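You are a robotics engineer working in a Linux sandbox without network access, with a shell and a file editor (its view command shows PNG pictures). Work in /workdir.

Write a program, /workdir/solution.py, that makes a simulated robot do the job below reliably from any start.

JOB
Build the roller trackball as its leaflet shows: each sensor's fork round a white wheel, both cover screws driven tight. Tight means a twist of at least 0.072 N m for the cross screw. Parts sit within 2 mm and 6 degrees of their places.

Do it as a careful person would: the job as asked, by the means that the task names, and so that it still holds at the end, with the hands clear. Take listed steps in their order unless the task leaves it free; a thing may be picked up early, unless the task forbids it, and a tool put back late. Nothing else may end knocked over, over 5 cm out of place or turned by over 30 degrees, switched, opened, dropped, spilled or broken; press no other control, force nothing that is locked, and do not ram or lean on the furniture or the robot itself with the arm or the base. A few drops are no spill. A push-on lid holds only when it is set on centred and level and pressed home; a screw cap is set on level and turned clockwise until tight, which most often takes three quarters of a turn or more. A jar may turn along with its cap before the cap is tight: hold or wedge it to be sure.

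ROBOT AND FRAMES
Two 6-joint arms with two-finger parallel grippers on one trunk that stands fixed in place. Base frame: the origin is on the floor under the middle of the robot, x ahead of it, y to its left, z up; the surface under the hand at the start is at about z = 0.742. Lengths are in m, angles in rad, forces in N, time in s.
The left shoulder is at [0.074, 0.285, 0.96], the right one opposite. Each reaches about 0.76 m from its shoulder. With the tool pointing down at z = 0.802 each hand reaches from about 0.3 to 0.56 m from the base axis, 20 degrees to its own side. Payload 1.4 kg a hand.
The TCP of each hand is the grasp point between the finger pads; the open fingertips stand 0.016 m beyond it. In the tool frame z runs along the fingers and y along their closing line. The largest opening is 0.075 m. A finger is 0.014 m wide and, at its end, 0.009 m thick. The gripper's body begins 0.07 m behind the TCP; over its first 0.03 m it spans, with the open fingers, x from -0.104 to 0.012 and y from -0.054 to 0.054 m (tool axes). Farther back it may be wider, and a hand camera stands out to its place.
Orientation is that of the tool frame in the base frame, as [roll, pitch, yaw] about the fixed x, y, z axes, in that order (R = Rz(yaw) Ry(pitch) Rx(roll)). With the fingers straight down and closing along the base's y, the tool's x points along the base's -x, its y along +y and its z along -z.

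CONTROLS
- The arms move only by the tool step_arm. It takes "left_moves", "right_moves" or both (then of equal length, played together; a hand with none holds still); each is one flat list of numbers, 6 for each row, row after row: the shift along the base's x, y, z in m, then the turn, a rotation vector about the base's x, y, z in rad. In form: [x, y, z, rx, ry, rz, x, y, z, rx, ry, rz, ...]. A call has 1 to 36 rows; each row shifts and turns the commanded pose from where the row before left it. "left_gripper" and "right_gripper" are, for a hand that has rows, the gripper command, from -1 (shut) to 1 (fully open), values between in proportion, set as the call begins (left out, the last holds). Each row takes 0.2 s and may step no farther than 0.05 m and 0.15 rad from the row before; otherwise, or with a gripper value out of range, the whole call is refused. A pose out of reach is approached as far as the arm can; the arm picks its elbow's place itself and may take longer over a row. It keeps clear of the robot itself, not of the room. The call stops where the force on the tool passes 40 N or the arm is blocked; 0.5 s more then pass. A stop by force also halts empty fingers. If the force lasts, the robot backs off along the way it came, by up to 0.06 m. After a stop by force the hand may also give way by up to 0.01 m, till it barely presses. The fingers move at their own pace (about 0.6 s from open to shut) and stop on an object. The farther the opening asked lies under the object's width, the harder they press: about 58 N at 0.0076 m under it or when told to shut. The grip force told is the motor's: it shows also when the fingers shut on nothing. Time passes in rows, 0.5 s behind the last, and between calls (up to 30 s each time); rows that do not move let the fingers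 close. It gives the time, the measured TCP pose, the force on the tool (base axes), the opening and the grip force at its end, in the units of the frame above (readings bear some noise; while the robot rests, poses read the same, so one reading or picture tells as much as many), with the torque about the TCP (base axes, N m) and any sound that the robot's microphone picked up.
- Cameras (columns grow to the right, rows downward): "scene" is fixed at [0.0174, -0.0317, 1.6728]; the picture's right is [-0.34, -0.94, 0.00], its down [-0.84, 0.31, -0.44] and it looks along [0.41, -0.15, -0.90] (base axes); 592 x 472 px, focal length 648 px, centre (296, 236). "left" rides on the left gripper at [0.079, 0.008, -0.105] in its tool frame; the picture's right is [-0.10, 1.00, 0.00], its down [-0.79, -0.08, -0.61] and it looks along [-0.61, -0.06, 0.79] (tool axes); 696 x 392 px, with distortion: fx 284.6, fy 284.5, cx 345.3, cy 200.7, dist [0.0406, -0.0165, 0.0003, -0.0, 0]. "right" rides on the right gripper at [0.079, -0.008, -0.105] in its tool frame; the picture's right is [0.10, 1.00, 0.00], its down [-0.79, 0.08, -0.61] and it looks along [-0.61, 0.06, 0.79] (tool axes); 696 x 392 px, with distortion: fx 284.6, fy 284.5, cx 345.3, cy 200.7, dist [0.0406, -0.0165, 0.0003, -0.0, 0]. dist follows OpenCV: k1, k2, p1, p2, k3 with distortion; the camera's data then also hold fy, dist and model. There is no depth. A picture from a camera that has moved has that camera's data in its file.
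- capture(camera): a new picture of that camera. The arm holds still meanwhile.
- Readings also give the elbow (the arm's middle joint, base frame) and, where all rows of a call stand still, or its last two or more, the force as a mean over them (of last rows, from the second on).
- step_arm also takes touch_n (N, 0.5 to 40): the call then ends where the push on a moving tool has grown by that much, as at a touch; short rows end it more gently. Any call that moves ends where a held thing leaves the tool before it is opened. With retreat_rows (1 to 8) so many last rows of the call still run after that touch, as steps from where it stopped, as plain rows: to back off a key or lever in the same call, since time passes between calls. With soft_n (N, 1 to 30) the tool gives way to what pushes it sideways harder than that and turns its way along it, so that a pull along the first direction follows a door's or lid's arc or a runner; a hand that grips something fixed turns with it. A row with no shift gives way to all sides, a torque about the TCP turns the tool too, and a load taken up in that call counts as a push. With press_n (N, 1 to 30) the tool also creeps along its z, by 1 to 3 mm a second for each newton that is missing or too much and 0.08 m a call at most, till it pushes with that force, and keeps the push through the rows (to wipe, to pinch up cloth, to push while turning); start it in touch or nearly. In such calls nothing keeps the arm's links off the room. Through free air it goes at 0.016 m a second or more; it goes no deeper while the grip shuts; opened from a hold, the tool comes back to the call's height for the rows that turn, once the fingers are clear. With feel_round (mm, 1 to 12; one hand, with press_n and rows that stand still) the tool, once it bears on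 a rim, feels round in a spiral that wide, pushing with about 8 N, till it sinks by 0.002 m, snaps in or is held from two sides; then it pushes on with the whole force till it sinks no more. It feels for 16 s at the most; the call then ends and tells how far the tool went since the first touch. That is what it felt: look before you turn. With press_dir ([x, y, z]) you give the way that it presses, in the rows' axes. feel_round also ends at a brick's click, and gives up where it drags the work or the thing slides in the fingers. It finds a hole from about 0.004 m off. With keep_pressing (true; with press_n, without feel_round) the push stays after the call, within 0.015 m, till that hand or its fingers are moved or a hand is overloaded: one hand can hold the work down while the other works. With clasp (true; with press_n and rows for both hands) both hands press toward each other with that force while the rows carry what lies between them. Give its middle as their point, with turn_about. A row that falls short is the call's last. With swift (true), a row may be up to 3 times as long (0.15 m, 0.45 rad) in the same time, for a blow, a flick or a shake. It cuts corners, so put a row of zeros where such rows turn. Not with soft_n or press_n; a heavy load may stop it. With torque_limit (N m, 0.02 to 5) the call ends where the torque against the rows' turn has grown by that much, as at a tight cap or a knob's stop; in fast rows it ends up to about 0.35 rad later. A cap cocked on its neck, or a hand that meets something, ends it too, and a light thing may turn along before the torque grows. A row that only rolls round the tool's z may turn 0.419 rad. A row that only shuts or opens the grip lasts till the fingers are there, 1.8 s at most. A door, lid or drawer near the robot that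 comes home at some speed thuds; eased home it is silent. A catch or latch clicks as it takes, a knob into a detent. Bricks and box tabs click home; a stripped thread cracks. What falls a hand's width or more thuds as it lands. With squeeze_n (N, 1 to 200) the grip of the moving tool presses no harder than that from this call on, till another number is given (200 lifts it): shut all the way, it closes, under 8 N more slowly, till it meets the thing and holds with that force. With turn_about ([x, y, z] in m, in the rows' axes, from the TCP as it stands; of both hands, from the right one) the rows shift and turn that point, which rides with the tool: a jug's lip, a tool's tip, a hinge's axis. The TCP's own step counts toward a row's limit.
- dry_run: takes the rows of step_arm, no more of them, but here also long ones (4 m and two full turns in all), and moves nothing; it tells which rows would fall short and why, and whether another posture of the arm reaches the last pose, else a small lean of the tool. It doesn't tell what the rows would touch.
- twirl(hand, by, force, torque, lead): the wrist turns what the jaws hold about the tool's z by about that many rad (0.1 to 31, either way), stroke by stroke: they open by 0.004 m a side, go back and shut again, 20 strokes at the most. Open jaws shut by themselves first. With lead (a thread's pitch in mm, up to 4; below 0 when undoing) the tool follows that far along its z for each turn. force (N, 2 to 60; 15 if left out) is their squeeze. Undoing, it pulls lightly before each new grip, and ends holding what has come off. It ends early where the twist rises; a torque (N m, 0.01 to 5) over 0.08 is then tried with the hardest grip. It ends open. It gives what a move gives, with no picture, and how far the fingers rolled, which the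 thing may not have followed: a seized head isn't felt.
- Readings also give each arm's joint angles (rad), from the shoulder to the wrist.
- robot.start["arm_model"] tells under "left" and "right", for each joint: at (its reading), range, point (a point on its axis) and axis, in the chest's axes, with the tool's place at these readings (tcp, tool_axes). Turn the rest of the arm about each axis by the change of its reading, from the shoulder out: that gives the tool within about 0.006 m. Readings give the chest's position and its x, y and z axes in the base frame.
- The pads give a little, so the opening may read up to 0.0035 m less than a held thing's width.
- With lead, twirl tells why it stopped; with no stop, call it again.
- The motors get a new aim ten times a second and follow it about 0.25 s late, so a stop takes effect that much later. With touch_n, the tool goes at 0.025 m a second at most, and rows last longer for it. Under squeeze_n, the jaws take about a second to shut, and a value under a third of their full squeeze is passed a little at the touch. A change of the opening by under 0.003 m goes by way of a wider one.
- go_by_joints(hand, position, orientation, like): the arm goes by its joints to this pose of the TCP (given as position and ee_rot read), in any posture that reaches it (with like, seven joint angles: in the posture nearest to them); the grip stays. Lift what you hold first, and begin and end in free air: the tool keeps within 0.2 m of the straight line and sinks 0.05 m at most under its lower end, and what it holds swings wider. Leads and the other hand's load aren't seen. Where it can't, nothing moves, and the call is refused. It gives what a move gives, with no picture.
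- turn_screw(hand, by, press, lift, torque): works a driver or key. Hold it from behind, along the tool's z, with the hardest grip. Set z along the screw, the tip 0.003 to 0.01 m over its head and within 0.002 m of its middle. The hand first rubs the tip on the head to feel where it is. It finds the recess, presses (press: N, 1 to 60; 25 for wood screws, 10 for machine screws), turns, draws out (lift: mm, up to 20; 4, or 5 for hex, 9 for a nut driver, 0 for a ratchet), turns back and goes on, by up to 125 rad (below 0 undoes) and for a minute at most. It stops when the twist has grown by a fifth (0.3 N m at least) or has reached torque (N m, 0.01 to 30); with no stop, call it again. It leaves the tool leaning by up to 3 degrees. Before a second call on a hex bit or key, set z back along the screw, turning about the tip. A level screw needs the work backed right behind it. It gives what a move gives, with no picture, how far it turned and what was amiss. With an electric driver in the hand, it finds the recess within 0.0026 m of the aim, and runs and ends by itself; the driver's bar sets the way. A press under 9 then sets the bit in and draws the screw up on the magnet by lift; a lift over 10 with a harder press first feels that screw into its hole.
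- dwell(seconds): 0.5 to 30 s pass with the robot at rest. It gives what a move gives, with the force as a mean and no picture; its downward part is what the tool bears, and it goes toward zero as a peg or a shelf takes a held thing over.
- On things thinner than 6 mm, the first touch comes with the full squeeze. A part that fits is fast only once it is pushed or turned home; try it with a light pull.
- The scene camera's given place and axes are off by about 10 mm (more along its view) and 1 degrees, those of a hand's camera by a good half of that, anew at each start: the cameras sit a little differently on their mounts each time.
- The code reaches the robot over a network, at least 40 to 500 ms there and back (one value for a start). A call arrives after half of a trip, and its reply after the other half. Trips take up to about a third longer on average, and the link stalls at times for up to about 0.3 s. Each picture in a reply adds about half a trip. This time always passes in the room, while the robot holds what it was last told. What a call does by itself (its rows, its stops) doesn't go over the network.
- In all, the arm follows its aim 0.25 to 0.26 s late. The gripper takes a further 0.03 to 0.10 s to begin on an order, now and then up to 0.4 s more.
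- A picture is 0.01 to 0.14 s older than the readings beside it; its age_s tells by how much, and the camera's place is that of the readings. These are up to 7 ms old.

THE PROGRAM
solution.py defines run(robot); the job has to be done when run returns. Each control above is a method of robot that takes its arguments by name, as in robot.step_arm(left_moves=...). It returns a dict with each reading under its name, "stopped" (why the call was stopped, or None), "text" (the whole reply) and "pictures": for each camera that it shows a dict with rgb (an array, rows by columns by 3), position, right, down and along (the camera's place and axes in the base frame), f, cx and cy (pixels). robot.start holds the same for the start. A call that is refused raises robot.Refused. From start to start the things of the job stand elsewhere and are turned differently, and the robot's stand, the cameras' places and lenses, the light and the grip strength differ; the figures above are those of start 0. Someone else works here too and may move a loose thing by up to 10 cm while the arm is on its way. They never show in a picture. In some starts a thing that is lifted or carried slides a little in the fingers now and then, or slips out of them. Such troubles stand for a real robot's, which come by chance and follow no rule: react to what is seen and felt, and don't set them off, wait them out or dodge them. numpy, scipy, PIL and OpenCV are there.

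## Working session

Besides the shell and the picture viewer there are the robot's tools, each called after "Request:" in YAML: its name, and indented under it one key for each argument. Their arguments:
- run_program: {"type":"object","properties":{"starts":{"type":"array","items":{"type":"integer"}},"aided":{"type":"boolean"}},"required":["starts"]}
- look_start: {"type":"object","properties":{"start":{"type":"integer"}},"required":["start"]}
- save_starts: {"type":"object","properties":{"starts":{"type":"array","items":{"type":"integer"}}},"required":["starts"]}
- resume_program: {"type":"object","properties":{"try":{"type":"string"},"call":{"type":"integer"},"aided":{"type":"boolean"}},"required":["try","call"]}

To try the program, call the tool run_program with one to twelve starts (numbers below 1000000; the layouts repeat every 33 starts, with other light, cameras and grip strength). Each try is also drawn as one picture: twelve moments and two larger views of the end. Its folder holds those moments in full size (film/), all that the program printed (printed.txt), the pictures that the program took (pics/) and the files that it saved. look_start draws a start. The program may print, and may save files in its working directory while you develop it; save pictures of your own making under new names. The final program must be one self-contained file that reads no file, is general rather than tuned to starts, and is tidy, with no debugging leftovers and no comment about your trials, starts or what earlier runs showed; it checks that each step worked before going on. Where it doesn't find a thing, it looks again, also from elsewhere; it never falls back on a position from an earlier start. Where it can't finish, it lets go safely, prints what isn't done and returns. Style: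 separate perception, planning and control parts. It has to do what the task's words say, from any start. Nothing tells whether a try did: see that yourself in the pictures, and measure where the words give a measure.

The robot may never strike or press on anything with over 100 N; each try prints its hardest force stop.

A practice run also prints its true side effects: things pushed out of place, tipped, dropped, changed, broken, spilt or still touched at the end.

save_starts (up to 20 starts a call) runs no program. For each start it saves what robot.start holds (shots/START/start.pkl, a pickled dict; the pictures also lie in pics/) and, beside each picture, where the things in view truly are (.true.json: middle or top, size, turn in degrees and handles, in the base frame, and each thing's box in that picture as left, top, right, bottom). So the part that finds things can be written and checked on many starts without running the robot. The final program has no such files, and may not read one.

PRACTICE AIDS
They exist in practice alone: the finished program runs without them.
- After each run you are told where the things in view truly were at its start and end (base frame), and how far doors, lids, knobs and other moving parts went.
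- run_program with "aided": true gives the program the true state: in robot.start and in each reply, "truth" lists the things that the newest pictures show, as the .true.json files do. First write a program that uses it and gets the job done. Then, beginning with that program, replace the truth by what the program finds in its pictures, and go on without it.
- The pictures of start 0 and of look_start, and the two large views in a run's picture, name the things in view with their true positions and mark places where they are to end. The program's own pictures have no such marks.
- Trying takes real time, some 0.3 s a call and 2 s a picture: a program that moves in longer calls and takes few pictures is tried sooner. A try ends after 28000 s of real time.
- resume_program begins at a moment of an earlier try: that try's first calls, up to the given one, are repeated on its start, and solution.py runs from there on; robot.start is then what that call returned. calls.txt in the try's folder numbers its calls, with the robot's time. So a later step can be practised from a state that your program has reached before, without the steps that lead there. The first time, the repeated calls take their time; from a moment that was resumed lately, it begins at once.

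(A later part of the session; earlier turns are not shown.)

Request:
run_program:
  starts: [331,332,335,337,339,341,346,347,352,354]

```text
start 331: the program ran to its end; ended at 783 s after 391 calls; force stops 0; side effects: none; picture: runs/055_start331/film.png
truly, at the start (base frame, m): trackball housing middle [0.244, -0.144, 0.762], turned -12.0 degrees; encoder roller middle [0.41, 0.021, 0.76], turned -88.0 degrees; encoder roller middle [0.411, -0.03, 0.76], turned -88.0 degrees; brass idler roller middle [0.407, -0.081, 0.76], turned -88.0 degrees; optical fork sensor middle [0.296, -0.361, 0.756], turned 156.0 degrees; optical fork sensor middle [0.345, -0.303, 0.756], turned -42.0 degrees; red ball middle [0.445, -0.149, 0.775], turned 92.0 degrees; trackball cover middle [0.203, -0.291, 0.757], turned 180.0 degrees; cross screw middle [0.38, -0.128, 0.758], turned 92.0 degrees; cross screw middle [0.381, -0.17, 0.758], turned 92.0 degrees; yellow parts tray middle [0.156, -0.426, 0.75], turned 79.0 degrees; yellow plug middle [0.293, 0.131, 0.748], turned -90.0 degrees; blue plug middle [0.248, 0.131, 0.748], turned -90.0 degrees; wiring chart middle [0.619, 0.325, 0.875], turned -90.0 degrees; trackball leaflet middle [0.613, -0.223, 0.875], turned -96.0 degrees; roller rest middle [0.418, -0.071, 0.751], turned -88.0 degrees
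truly, at the end (base frame, m): trackball housing middle [0.381, -0.278, 0.762], turned 4.0 degrees; encoder roller middle [0.41, 0.021, 0.76], turned -88.0 degrees; encoder roller middle [0.382, -0.271, 0.757], turned -124.0 degrees; brass idler roller middle [0.407, -0.081, 0.76], turned -88.0 degrees; optical fork sensor middle [0.296, -0.361, 0.756], turned 156.0 degrees; optical fork sensor middle [0.423, -0.381, 0.756], turned -89.0 degrees; red ball middle [0.445, -0.148, 0.775], turned 92.0 degrees; trackball cover middle [0.203, -0.291, 0.757], turned 180.0 degrees; cross screw middle [0.38, -0.128, 0.758], turned 92.0 degrees; cross screw middle [0.381, -0.17, 0.758], turned 92.0 degrees; yellow parts tray middle [0.156, -0.426, 0.75], turned 79.0 degrees; blue plug middle [0.248, 0.131, 0.748], turned -90.0 degrees; yellow plug middle [0.293, 0.131, 0.748], turned -90.0 degrees; roller rest middle [0.418, -0.071, 0.751], turned -88.0 degrees; blue screwdriver middle [0.244, -0.008, 0.757], turned -19.0 degrees; trackball leaflet middle [0.613, -0.223, 0.875], turned -96.0 degrees
fit the encoder rollers: stopped in row 17 (right hand): the held thing left the tool; the commanded pose is now the measured one
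fit the encoder rollers: cannot find the encoder roller 2
fit the encoder rollers: cannot find the encoder roller 2
fit the encoder rollers: cannot find the encoder roller 2
fit the encoder rollers: cannot find the encoder roller 2
fit the encoder rollers: cannot find the encoder roller 2
fit the encoder rollers: cannot find the encoder roller 2
fit the encoder rollers: cannot find the encoder roller 2
fit the encoder rollers: cannot find the encoder roller 2
fit the encoder rollers: there is no room or reach to move the encoder roller 1
Not done: fit the encoder rollers; fit the idler roller; fit the sensors; set the ball in; put the cover on; put the screws in; drive the screws tight; put the screwdriver back; take the hands clear.

start 332: the program ran to its end; ended at 1787 s after 947 calls; force stops 0; side effects: none; picture: runs/055_start332/film.png
truly, at the start (base frame, m): trackball housing middle [0.385, -0.073, 0.762], turned -168.0 degrees; encoder roller middle [0.565, -0.012, 0.76], turned -93.0 degrees; encoder roller middle [0.563, -0.063, 0.76], turned -93.0 degrees; brass idler roller middle [0.554, -0.113, 0.76], turned -93.0 degrees; optical fork sensor middle [0.544, -0.339, 0.756], turned -63.0 degrees; optical fork sensor middle [0.423, -0.369, 0.756], turned -156.0 degrees; red ball middle [0.587, -0.183, 0.775], turned 87.0 degrees; trackball cover middle [0.37, -0.238, 0.757], turned 172.0 degrees; cross screw middle [0.524, -0.158, 0.758], turned 87.0 degrees; cross screw middle [0.522, -0.2, 0.758], turned 87.0 degrees; blue screwdriver middle [0.407, 0.072, 0.757], turned 10.0 degrees; green plug middle [0.308, 0.181, 0.748], turned -90.0 degrees; red plug middle [0.353, 0.181, 0.748], turned -90.0 degrees; blue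 plug middle [0.398, 0.181, 0.748], turned -90.0 degrees; yellow plug middle [0.443, 0.181, 0.748], turned -90.0 degrees; white trackball middle [0.314, -0.364, 0.76], turned 73.0 degrees
truly, at the end (base frame, m): trackball housing middle [0.361, -0.075, 0.762], turned -40.0 degrees; red ball middle [0.361, -0.075, 0.78], turned 141.0 degrees; trackball cover middle [0.361, -0.074, 0.779], turned 140.0 degrees; cross screw middle [0.367, -0.132, 0.78], turned -36.0 degrees; cross screw middle [0.356, -0.017, 0.78], turned 157.0 degrees; white trackball middle [0.314, -0.364, 0.76], turned 73.0 degrees; yellow parts tray middle [0.314, -0.364, 0.75], turned 73.0 degrees; red plug middle [0.353, 0.181, 0.748], turned -90.0 degrees; blue plug middle [0.398, 0.181, 0.748], turned -90.0 degrees; yellow plug middle [0.443, 0.181, 0.748], turned -90.0 degrees; blue screwdriver middle [0.405, 0.071, 0.757], turned 11.0 degrees
set the ball in: the ball is not where it was expected
The trackball is built.

start 335: the program ran to its end; ended at 1803 s after 965 calls; force stops 0; side effects: none; picture: runs/055_start335/film.png
truly, at the start (base frame, m): trackball housing middle [0.321, -0.067, 0.762], turned 17.0 degrees; encoder roller middle [0.526, 0.083, 0.76], turned -89.0 degrees; encoder roller middle [0.527, 0.032, 0.76], turned -89.0 degrees; brass idler roller middle [0.523, -0.019, 0.76], turned -89.0 degrees; optical fork sensor middle [0.454, -0.176, 0.756], turned 133.0 degrees; optical fork sensor middle [0.48, -0.218, 0.756], turned -64.0 degrees; red ball middle [0.56, -0.087, 0.775], turned 91.0 degrees; trackball cover middle [0.326, -0.235, 0.757], turned -95.0 degrees; cross screw middle [0.496, -0.066, 0.758], turned 91.0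 degrees; cross screw middle [0.497, -0.108, 0.758], turned 91.0 degrees; blue screwdriver middle [0.33, 0.074, 0.757], turned -22.0 degrees; green plug middle [0.258, 0.181, 0.748], turned -90.0 degrees; red plug middle [0.303, 0.181, 0.748], turned -90.0 degrees; blue plug middle [0.348, 0.181, 0.748], turned -90.0 degrees; white trackball middle [0.305, -0.37, 0.76], turned 119.0 degrees; yellow plug middle [0.393, 0.181, 0.748], turned -90.0 degrees
truly, at the end (base frame, m): trackball housing middle [0.364, -0.102, 0.762], turned 1.0 degrees; red ball middle [0.364, -0.102, 0.779], turned 61.0 degrees; trackball cover middle [0.364, -0.102, 0.779], turned 1.0 degrees; cross screw middle [0.406, -0.142, 0.78], turned 161.0 degrees; cross screw middle [0.322, -0.062, 0.78], turned -166.0 degrees; white trackball middle [0.305, -0.37, 0.76], turned 119.0 degrees; yellow parts tray middle [0.305, -0.37, 0.75], turned 119.0 degrees; red plug middle [0.303, 0.181, 0.748], turned -90.0 degrees; blue plug middle [0.348, 0.181, 0.748], turned -90.0 degrees; yellow plug middle [0.393, 0.181, 0.748], turned -90.0 degrees; blue screwdriver middle [0.331, 0.075, 0.757], turned -21.0 degrees
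drive the screws tight: the screwdriver has slid in the jaws
The trackball is built.

start 337: the program ran to its end; ended at 1285 s after 642 calls; force stops 0; side effects: none; picture: runs/055_start337/film.png
truly, at the start (base frame, m): trackball housing middle [0.297, -0.007, 0.762], turned -177.0 degrees; encoder roller middle [0.507, 0.133, 0.76], turned -81.0 degrees; encoder roller middle [0.515, 0.083, 0.76], turned -81.0 degrees; brass idler roller middle [0.517, 0.031, 0.76], turned -81.0 degrees; optical fork sensor middle [0.518, -0.137, 0.756], turned -39.0 degrees; optical fork sensor middle [0.337, -0.252, 0.756], turned -87.0 degrees; red ball middle [0.564, -0.03, 0.775], turned 99.0 degrees; trackball cover middle [0.361, -0.157, 0.757], turned -167.0 degrees; cross screw middle [0.497, -0.019, 0.758], turned 99.0 degrees; cross screw middle [0.504, -0.06, 0.758], turned 99.0 degrees; white trackball middle [0.453, -0.329, 0.76], turned 122.0 degrees; yellow parts tray middle [0.453, -0.329, 0.75], turned 122.0 degrees; green plug middle [0.258, 0.231, 0.748], turned -90.0 degrees; red plug middle [0.303, 0.231, 0.748], turned -90.0 degrees; blue plug middle [0.348, 0.231, 0.748], turned -90.0 degrees; blue screwdriver middle [0.329, 0.098, 0.757], turned 5.0 degrees
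truly, at the end (base frame, m): trackball housing middle [0.342, -0.019, 0.762], turned 3.0 degrees; red ball middle [0.342, -0.019, 0.78], turned 73.0 degrees; trackball cover middle [0.342, -0.018, 0.779], turned -177.0 degrees; cross screw middle [0.497, -0.018, 0.758], turned 99.0 degrees; cross screw middle [0.503, -0.059, 0.758], turned 99.0 degrees; white trackball middle [0.453, -0.329, 0.76], turned 122.0 degrees; red plug middle [0.303, 0.231, 0.748], turned -90.0 degrees; yellow parts tray middle [0.453, -0.329, 0.75], turned 122.0 degrees; blue plug middle [0.348, 0.231, 0.748], turned -90.0 degrees; yellow plug middle [0.393, 0.231, 0.748], turned -90.0 degrees; blue screwdriver middle [0.329, 0.098, 0.757], turned 5.0 degrees
fit the sensors: right hand out of reach, approached as far as the arm can: row 2 (row 2: the arm would meet the other arm; short by 0.011 m and 0.017 rad)
put the screws in: the rest is not where it was expected
put the screws in: the rest is not where it was expected
put the screws in: the rest is not where it was expected
put the screws in: the rest is not where it was expected
put the screws in: the rest is not where it was expected
put the screws in: the rest is not where it was expected
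put the screws in: the rest is not where it was expected
put the screws in: the rest is not where it was expected
put the screws in: the rest is not where it was expected
put the screws in: the rest is not where it was expected
Not done: put the screws in; drive the screws tight; put the screwdriver back; take the hands clear.

start 339: the program ran to its end; ended at 1849 s after 815 calls; force stops 0; side effects: none; picture: runs/055_start339/film.png
truly, at the start (base frame, m): trackball housing middle [0.364, -0.132, 0.762], turned -180.0 degrees; encoder roller middle [0.523, -0.022, 0.76], turned -91.0 degrees; encoder roller middle [0.522, -0.073, 0.76], turned -91.0 degrees; brass idler roller middle [0.515, -0.123, 0.76], turned -91.0 degrees; optical fork sensor middle [0.471, -0.323, 0.756], turned 10.0 degrees; optical fork sensor middle [0.561, -0.308, 0.756], turned 146.0 degrees; red ball middle [0.55, -0.193, 0.775], turned 89.0 degrees; trackball cover middle [0.343, -0.284, 0.757], turned -75.0 degrees; cross screw middle [0.486, -0.169, 0.758], turned 89.0 degrees; cross screw middle [0.485, -0.211, 0.758], turned 89.0 degrees; blue screwdriver middle [0.338, 0.006, 0.757], turned 16.0 degrees; green plug middle [0.258, 0.131, 0.748], turned -90.0 degrees; red plug middle [0.303, 0.131, 0.748], turned -90.0 degrees; blue plug middle [0.348, 0.131, 0.748], turned -90.0 degrees; yellow plug middle [0.393, 0.131, 0.748], turned -90.0 degrees; white trackball middle [0.467, -0.385, 0.76], turned 64.0 degrees
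truly, at the end (base frame, m): trackball housing middle [0.335, -0.129, 0.762], turned 45.0 degrees; red ball middle [0.335, -0.129, 0.779], turned 118.0 degrees; trackball cover middle [0.335, -0.129, 0.779], turned -135.0 degrees; cross screw middle [0.393, -0.129, 0.78], turned 141.0 degrees; cross screw middle [0.277, -0.129, 0.78], turned 104.0 degrees; white trackball middle [0.467, -0.385, 0.76], turned 64.0 degrees; yellow parts tray middle [0.467, -0.385, 0.75], turned 64.0 degrees; green plug middle [0.258, 0.131, 0.748], turned -90.0 degrees; red plug middle [0.303, 0.131, 0.748], turned -90.0 degrees; blue plug middle [0.348, 0.131, 0.748], turned -90.0 degrees; yellow plug middle [0.393, 0.131, 0.748], turned -90.0 degrees; blue screwdriver middle [0.34, 0.005, 0.757], turned 15.0 degrees; roller rest middle [0.527, -0.114, 0.751], turned -91.0 degrees
The trackball is built.

start 341: the program ran to its end; ended at 1871 s after 998 calls; force stops 0; side effects: none; picture: runs/055_start341/film.png
truly, at the start (base frame, m): trackball housing middle [0.525, -0.326, 0.762], turned 118.0 degrees; encoder roller middle [0.537, 0.023, 0.76], turned -96.0 degrees; encoder roller middle [0.531, -0.028, 0.76], turned -96.0 degrees; brass idler roller middle [0.52, -0.078, 0.76], turned -96.0 degrees; optical fork sensor middle [0.341, -0.016, 0.756], turned -149.0 degrees; optical fork sensor middle [0.318, -0.071, 0.756], turned -42.0 degrees; red ball middle [0.542, -0.137, 0.779], turned -101.0 degrees; trackball cover middle [0.393, -0.175, 0.757], turned -90.0 degrees; cross screw middle [0.487, -0.121, 0.758], turned 84.0 degrees; cross screw middle [0.482, -0.163, 0.758], turned 84.0 degrees; blue screwdriver middle [0.389, 0.121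, 0.757], turned -5.0 degrees; white trackball middle [0.318, -0.316, 0.76], turned 106.0 degrees; yellow parts tray middle [0.318, -0.316, 0.75], turned 106.0 degrees; green plug middle [0.308, 0.231, 0.748], turned -90.0 degrees; red plug middle [0.353, 0.231, 0.748], turned -90.0 degrees; blue plug middle [0.398, 0.231, 0.748], turned -90.0 degrees
truly, at the end (base frame, m): trackball housing middle [0.343, -0.156, 0.762], turned 13.0 degrees; red ball middle [0.343, -0.156, 0.779], turned -131.0 degrees; trackball cover middle [0.343, -0.156, 0.779], turned 13.0 degrees; cross screw middle [0.392, -0.187, 0.78], turned -9.0 degrees; cross screw middle [0.294, -0.125, 0.78], turned 120.0 degrees; white trackball middle [0.318, -0.316, 0.76], turned 106.0 degrees; yellow parts tray middle [0.318, -0.316, 0.75], turned 106.0 degrees; green plug middle [0.308, 0.231, 0.748], turned -90.0 degrees; red plug middle [0.353, 0.231, 0.748], turned -90.0 degrees; blue plug middle [0.398, 0.231, 0.748], turned -90.0 degrees; yellow plug middle [0.443, 0.231, 0.748], turned -90.0 degrees; blue screwdriver middle [0.389, 0.121, 0.757], turned -5.0 degrees; roller rest middle [0.533, -0.07, 0.751], turned -96.0 degrees
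The trackball is built.

start 346: the program ran to its end; ended at 1651 s after 869 calls; force stops 0; side effects: none; picture: runs/055_start346/film.png
truly, at the start (base frame, m): trackball housing middle [0.253, -0.01, 0.762], turned 2.0 degrees; encoder roller middle [0.461, 0.095, 0.76], turned -88.0 degrees; encoder roller middle [0.463, 0.044, 0.76], turned -88.0 degrees; brass idler roller middle [0.459, -0.007, 0.76], turned -88.0 degrees; optical fork sensor middle [0.412, 0.154, 0.756], turned 46.0 degrees; optical fork sensor middle [0.188, -0.134, 0.756], turned -34.0 degrees; red ball middle [0.497, -0.074, 0.775], turned 92.0 degrees; trackball cover middle [0.32, -0.191, 0.757], turned -87.0 degrees; cross screw middle [0.432, -0.054, 0.758], turned 92.0 degrees; cross screw middle [0.434, -0.096, 0.758], turned 92.0 degrees; blue screwdriver middle [0.283, 0.11, 0.757], turned 16.0 degrees; blue plug middle [0.298, 0.231, 0.748], turned -90.0 degrees; yellow plug middle [0.343, 0.231, 0.748], turned -90.0 degrees; red plug middle [0.253, 0.231, 0.748], turned -90.0 degrees; white trackball middle [0.349, -0.298, 0.76], turned 101.0 degrees; roller rest middle [0.47, 0.003, 0.751], turned -88.0 degrees
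truly, at the end (base frame, m): trackball housing middle [0.328, -0.045, 0.762], turned -14.0 degrees; red ball middle [0.328, -0.045, 0.78], turned 112.0 degrees; trackball cover middle [0.327, -0.045, 0.779], turned -14.0 degrees; cross screw middle [0.358, -0.095, 0.78], turned 22.0 degrees; cross screw middle [0.297, 0.004, 0.78], turned 69.0 degrees; white trackball middle [0.349, -0.298, 0.76], turned 101.0 degrees; yellow parts tray middle [0.349, -0.298, 0.75], turned 101.0 degrees; red plug middle [0.253, 0.231, 0.748], turned -90.0 degrees; blue plug middle [0.298, 0.231, 0.748], turned -90.0 degrees; green plug middle [0.208, 0.231, 0.748], turned -90.0 degrees; yellow plug middle [0.343, 0.231, 0.748], turned -90.0 degrees; blue screwdriver middle [0.283, 0.11, 0.757], turned 15.0 degrees; wiring chart middle [0.669, 0.425, 0.875], turned -90.0 degrees
The trackball is built.

start 347: the program ran to its end; ended at 1896 s after 944 calls; force stops 0; side effects: none; picture: runs/055_start347/film.png
truly, at the start (base frame, m): trackball housing middle [0.363, -0.061, 0.762], turned -83.0 degrees; encoder roller middle [0.564, 0.039, 0.76], turned -90.0 degrees; encoder roller middle [0.564, -0.012, 0.76], turned -90.0 degrees; brass idler roller middle [0.559, -0.063, 0.76], turned -89.0 degrees; optical fork sensor middle [0.477, -0.11, 0.756], turned -115.0 degrees; optical fork sensor middle [0.436, -0.391, 0.756], turned -172.0 degrees; red ball middle [0.595, -0.131, 0.775], turned 91.0 degrees; trackball cover middle [0.378, -0.224, 0.757], turned -67.0 degrees; cross screw middle [0.531, -0.11, 0.758], turned 91.0 degrees; cross screw middle [0.532, -0.152, 0.758], turned 91.0 degrees; blue screwdriver middle [0.388, 0.039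, 0.757], turned 0.0 degrees; green plug middle [0.308, 0.181, 0.748], turned -90.0 degrees; red plug middle [0.353, 0.181, 0.748], turned -90.0 degrees; blue plug middle [0.398, 0.181, 0.748], turned -90.0 degrees; white trackball middle [0.352, -0.343, 0.76], turned 87.0 degrees; yellow parts tray middle [0.352, -0.343, 0.75], turned 87.0 degrees
truly, at the end (base frame, m): trackball housing middle [0.345, -0.076, 0.762], turned 7.0 degrees; red ball middle [0.345, -0.076, 0.779], turned 80.0 degrees; trackball cover middle [0.346, -0.077, 0.779], turned 7.0 degrees; cross screw middle [0.391, -0.112, 0.78], turned -173.0 degrees; cross screw middle [0.3, -0.041, 0.78], turned -146.0 degrees; white trackball middle [0.352, -0.343, 0.76], turned 87.0 degrees; yellow parts tray middle [0.352, -0.343, 0.75], turned 87.0 degrees; green plug middle [0.308, 0.181, 0.748], turned -90.0 degrees; red plug middle [0.353, 0.181, 0.748], turned -90.0 degrees; blue plug middle [0.398, 0.181, 0.748], turned -90.0 degrees; yellow plug middle [0.443, 0.181, 0.748], turned -90.0 degrees
put the cover on: stopped in row 12 (right hand): the held thing left the tool; the commanded pose is now the measured one
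The trackball is built.

start 352: the program ran to its end; ended at 2122 s after 1001 calls; force stops 0; side effects: none; picture: runs/055_start352/film.png
truly, at the start (base frame, m): trackball housing middle [0.276, -0.02, 0.762], turned 0.0 degrees; encoder roller middle [0.439, 0.147, 0.76], turned -92.0 degrees; encoder roller middle [0.437, 0.096, 0.76], turned -92.0 degrees; brass idler roller middle [0.429, 0.045, 0.76], turned -92.0 degrees; optical fork sensor middle [0.33, -0.192, 0.756], turned 47.0 degrees; optical fork sensor middle [0.458, -0.236, 0.756], turned -59.0 degrees; red ball middle [0.463, -0.025, 0.775], turned 88.0 degrees; trackball cover middle [0.215, -0.179, 0.757], turned 179.0 degrees; cross screw middle [0.4, 0.0, 0.758], turned 88.0 degrees; cross screw middle [0.398, -0.042, 0.758], turned 88.0 degrees; blue screwdriver middle [0.241, 0.11, 0.757], turned -11.0 degrees; yellow plug middle [0.293, 0.231, 0.748], turned -90.0 degrees; roller rest middle [0.442, 0.054, 0.751], turned -92.0 degrees; blue plug middle [0.248, 0.231, 0.748], turned -90.0 degrees; red plug middle [0.203, 0.231, 0.748], turned -90.0 degrees; yellow parts tray middle [0.169, -0.332, 0.75], turned 105.0 degrees
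truly, at the end (base frame, m): trackball housing middle [0.288, -0.034, 0.762], turned -120.0 degrees; red ball middle [0.288, -0.034, 0.78], turned -13.0 degrees; trackball cover middle [0.288, -0.034, 0.779], turned -120.0 degrees; cross screw middle [0.232, -0.049, 0.78], turned 117.0 degrees; cross screw middle [0.344, -0.019, 0.78], turned 60.0 degrees; yellow parts tray middle [0.169, -0.332, 0.75], turned 105.0 degrees; blue plug middle [0.248, 0.231, 0.748], turned -90.0 degrees; yellow plug middle [0.293, 0.231, 0.748], turned -90.0 degrees; red plug middle [0.203, 0.231, 0.748], turned -90.0 degrees; blue screwdriver middle [0.243, 0.109, 0.757], turned -11.0 degrees; wiring chart middle [0.619, 0.425, 0.875], turned -90.0 degrees
fit the sensors: the encoder roller 1 is not where it was expected
The trackball is built.

start 354: the program ran to its end; ended at 1858 s after 907 calls; force stops 0; side effects: none; picture: runs/055_start354/film.png
truly, at the start (base frame, m): trackball housing middle [0.226, -0.097, 0.762], turned 22.0 degrees; encoder roller middle [0.43, 0.076, 0.76], turned -90.0 degrees; encoder roller middle [0.43, 0.025, 0.76], turned -90.0 degrees; brass idler roller middle [0.425, -0.026, 0.76], turned -90.0 degrees; optical fork sensor middle [0.214, -0.256, 0.756], turned -109.0 degrees; optical fork sensor middle [0.428, -0.166, 0.756], turned -171.0 degrees; red ball middle [0.461, -0.094, 0.775], turned 90.0 degrees; trackball cover middle [0.365, -0.302, 0.757], turned 138.0 degrees; cross screw middle [0.397, -0.072, 0.758], turned 90.0 degrees; cross screw middle [0.397, -0.114, 0.758], turned 90.0 degrees; white trackball middle [0.181, -0.373, 0.76], turned 70.0 degrees; yellow parts tray middle [0.181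, -0.373, 0.75], turned 70.0 degrees; yellow plug middle [0.293, 0.181, 0.748], turned -90.0 degrees; blue plug middle [0.248, 0.181, 0.748], turned -90.0 degrees; wiring chart middle [0.619, 0.375, 0.875], turned -90.0 degrees; roller rest middle [0.437, -0.016, 0.751], turned -90.0 degrees
truly, at the end (base frame, m): trackball housing middle [0.319, -0.159, 0.762], turned 37.0 degrees; red ball middle [0.319, -0.159, 0.78], turned 113.0 degrees; trackball cover middle [0.319, -0.159, 0.779], turned -143.0 degrees; cross screw middle [0.261, -0.15, 0.78], turned 92.0 degrees; cross screw middle [0.376, -0.167, 0.78], turned 55.0 degrees; white trackball middle [0.181, -0.373, 0.76], turned 70.0 degrees; yellow parts tray middle [0.181, -0.373, 0.75], turned 70.0 degrees; blue plug middle [0.248, 0.181, 0.748], turned -90.0 degrees; yellow plug middle [0.293, 0.181, 0.748], turned -90.0 degrees; red plug middle [0.203, 0.181, 0.748], turned -90.0 degrees; wiring chart middle [0.619, 0.375, 0.875], turned -90.0 degrees; trackball leaflet middle [0.622, -0.146, 0.875], turned -92.0 degrees; roller rest middle [0.437, -0.016, 0.751], turned -90.0 degrees; blue screwdriver middle [0.248, 0.035, 0.757], turned -11.0 degrees
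The trackball is built.
```

```bash
cd /workdir && cmp solution.py runs/055_start354/solution.py && echo "solution.py = version run in the last batch"; python - <<'EOF'
import cv2,numpy as np,glob
def last(s): return cv2.imread(f'runs/055_start{s}/film.png')[600:1000]
cv2.imwrite('tmp/v.png',np.vstack([last(331),last(337)]))
ims=[cv2.resize(last(s)[:,640:],(480,300)) for s in (332,335,339,341,346,347,352,354)]
cv2.imwrite('tmp/w.png',np.vstack([np.hstack(ims[i:i+4]) for i in (0,4)]))
EOF
```

```text
solution.py = version run in the last batch
```

View /workdir/tmp/v.png

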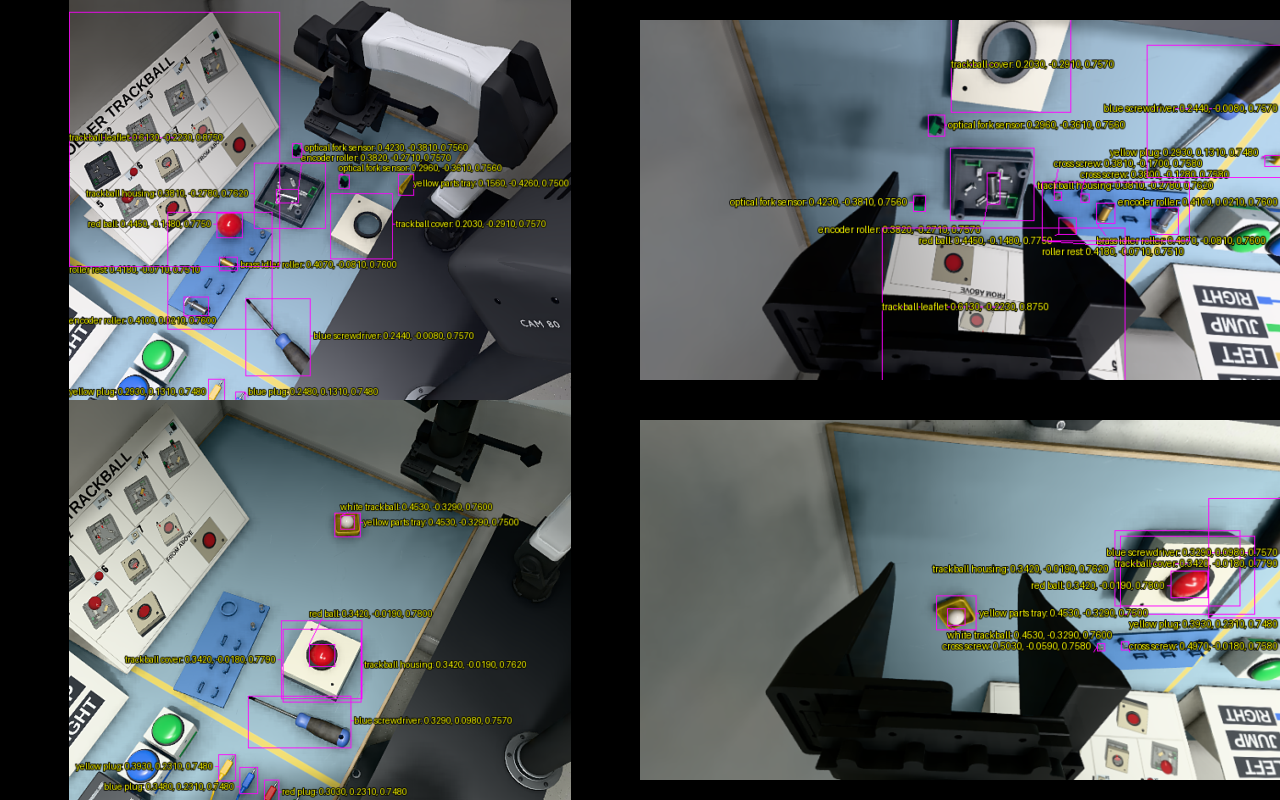

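View /workdir/tmp/w.png

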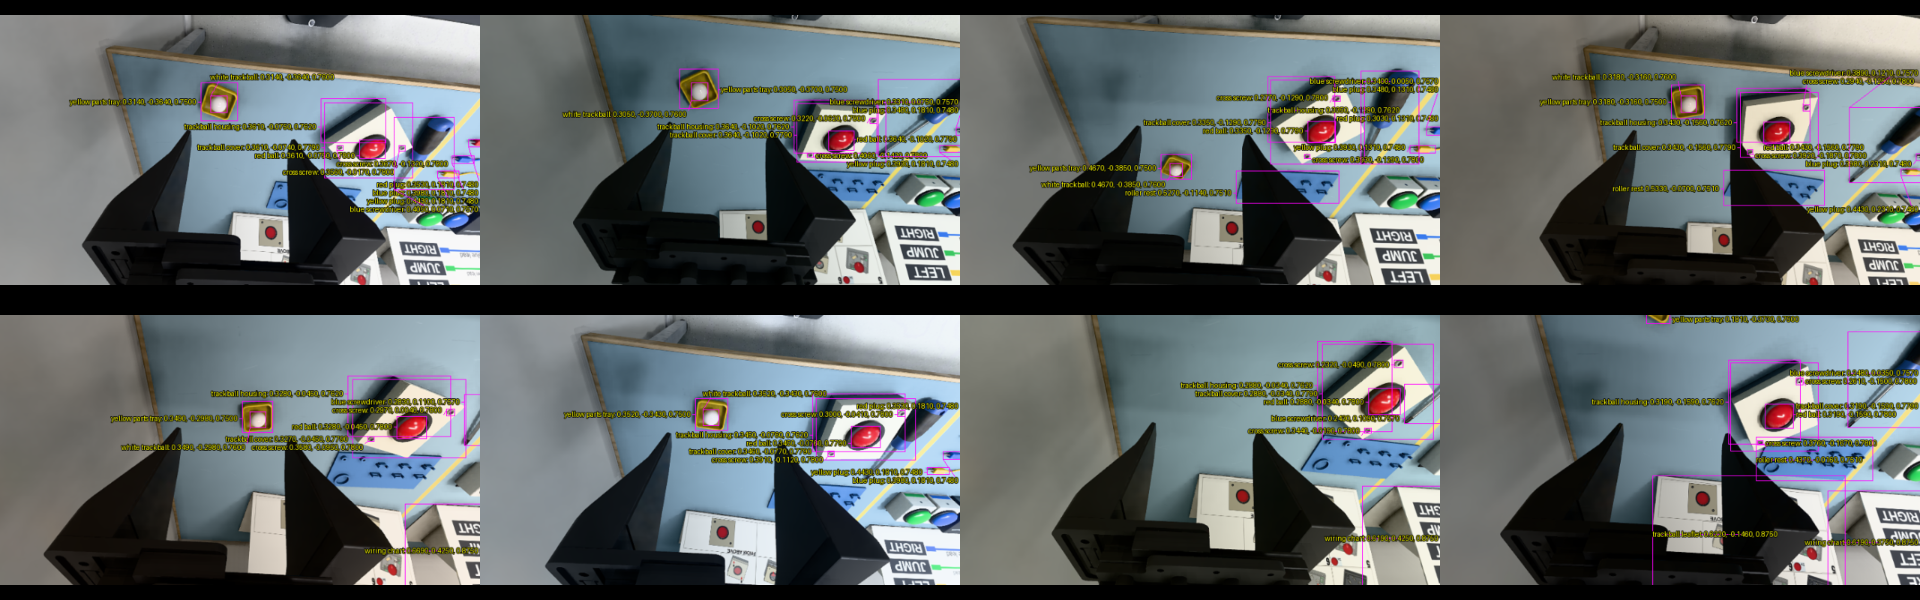

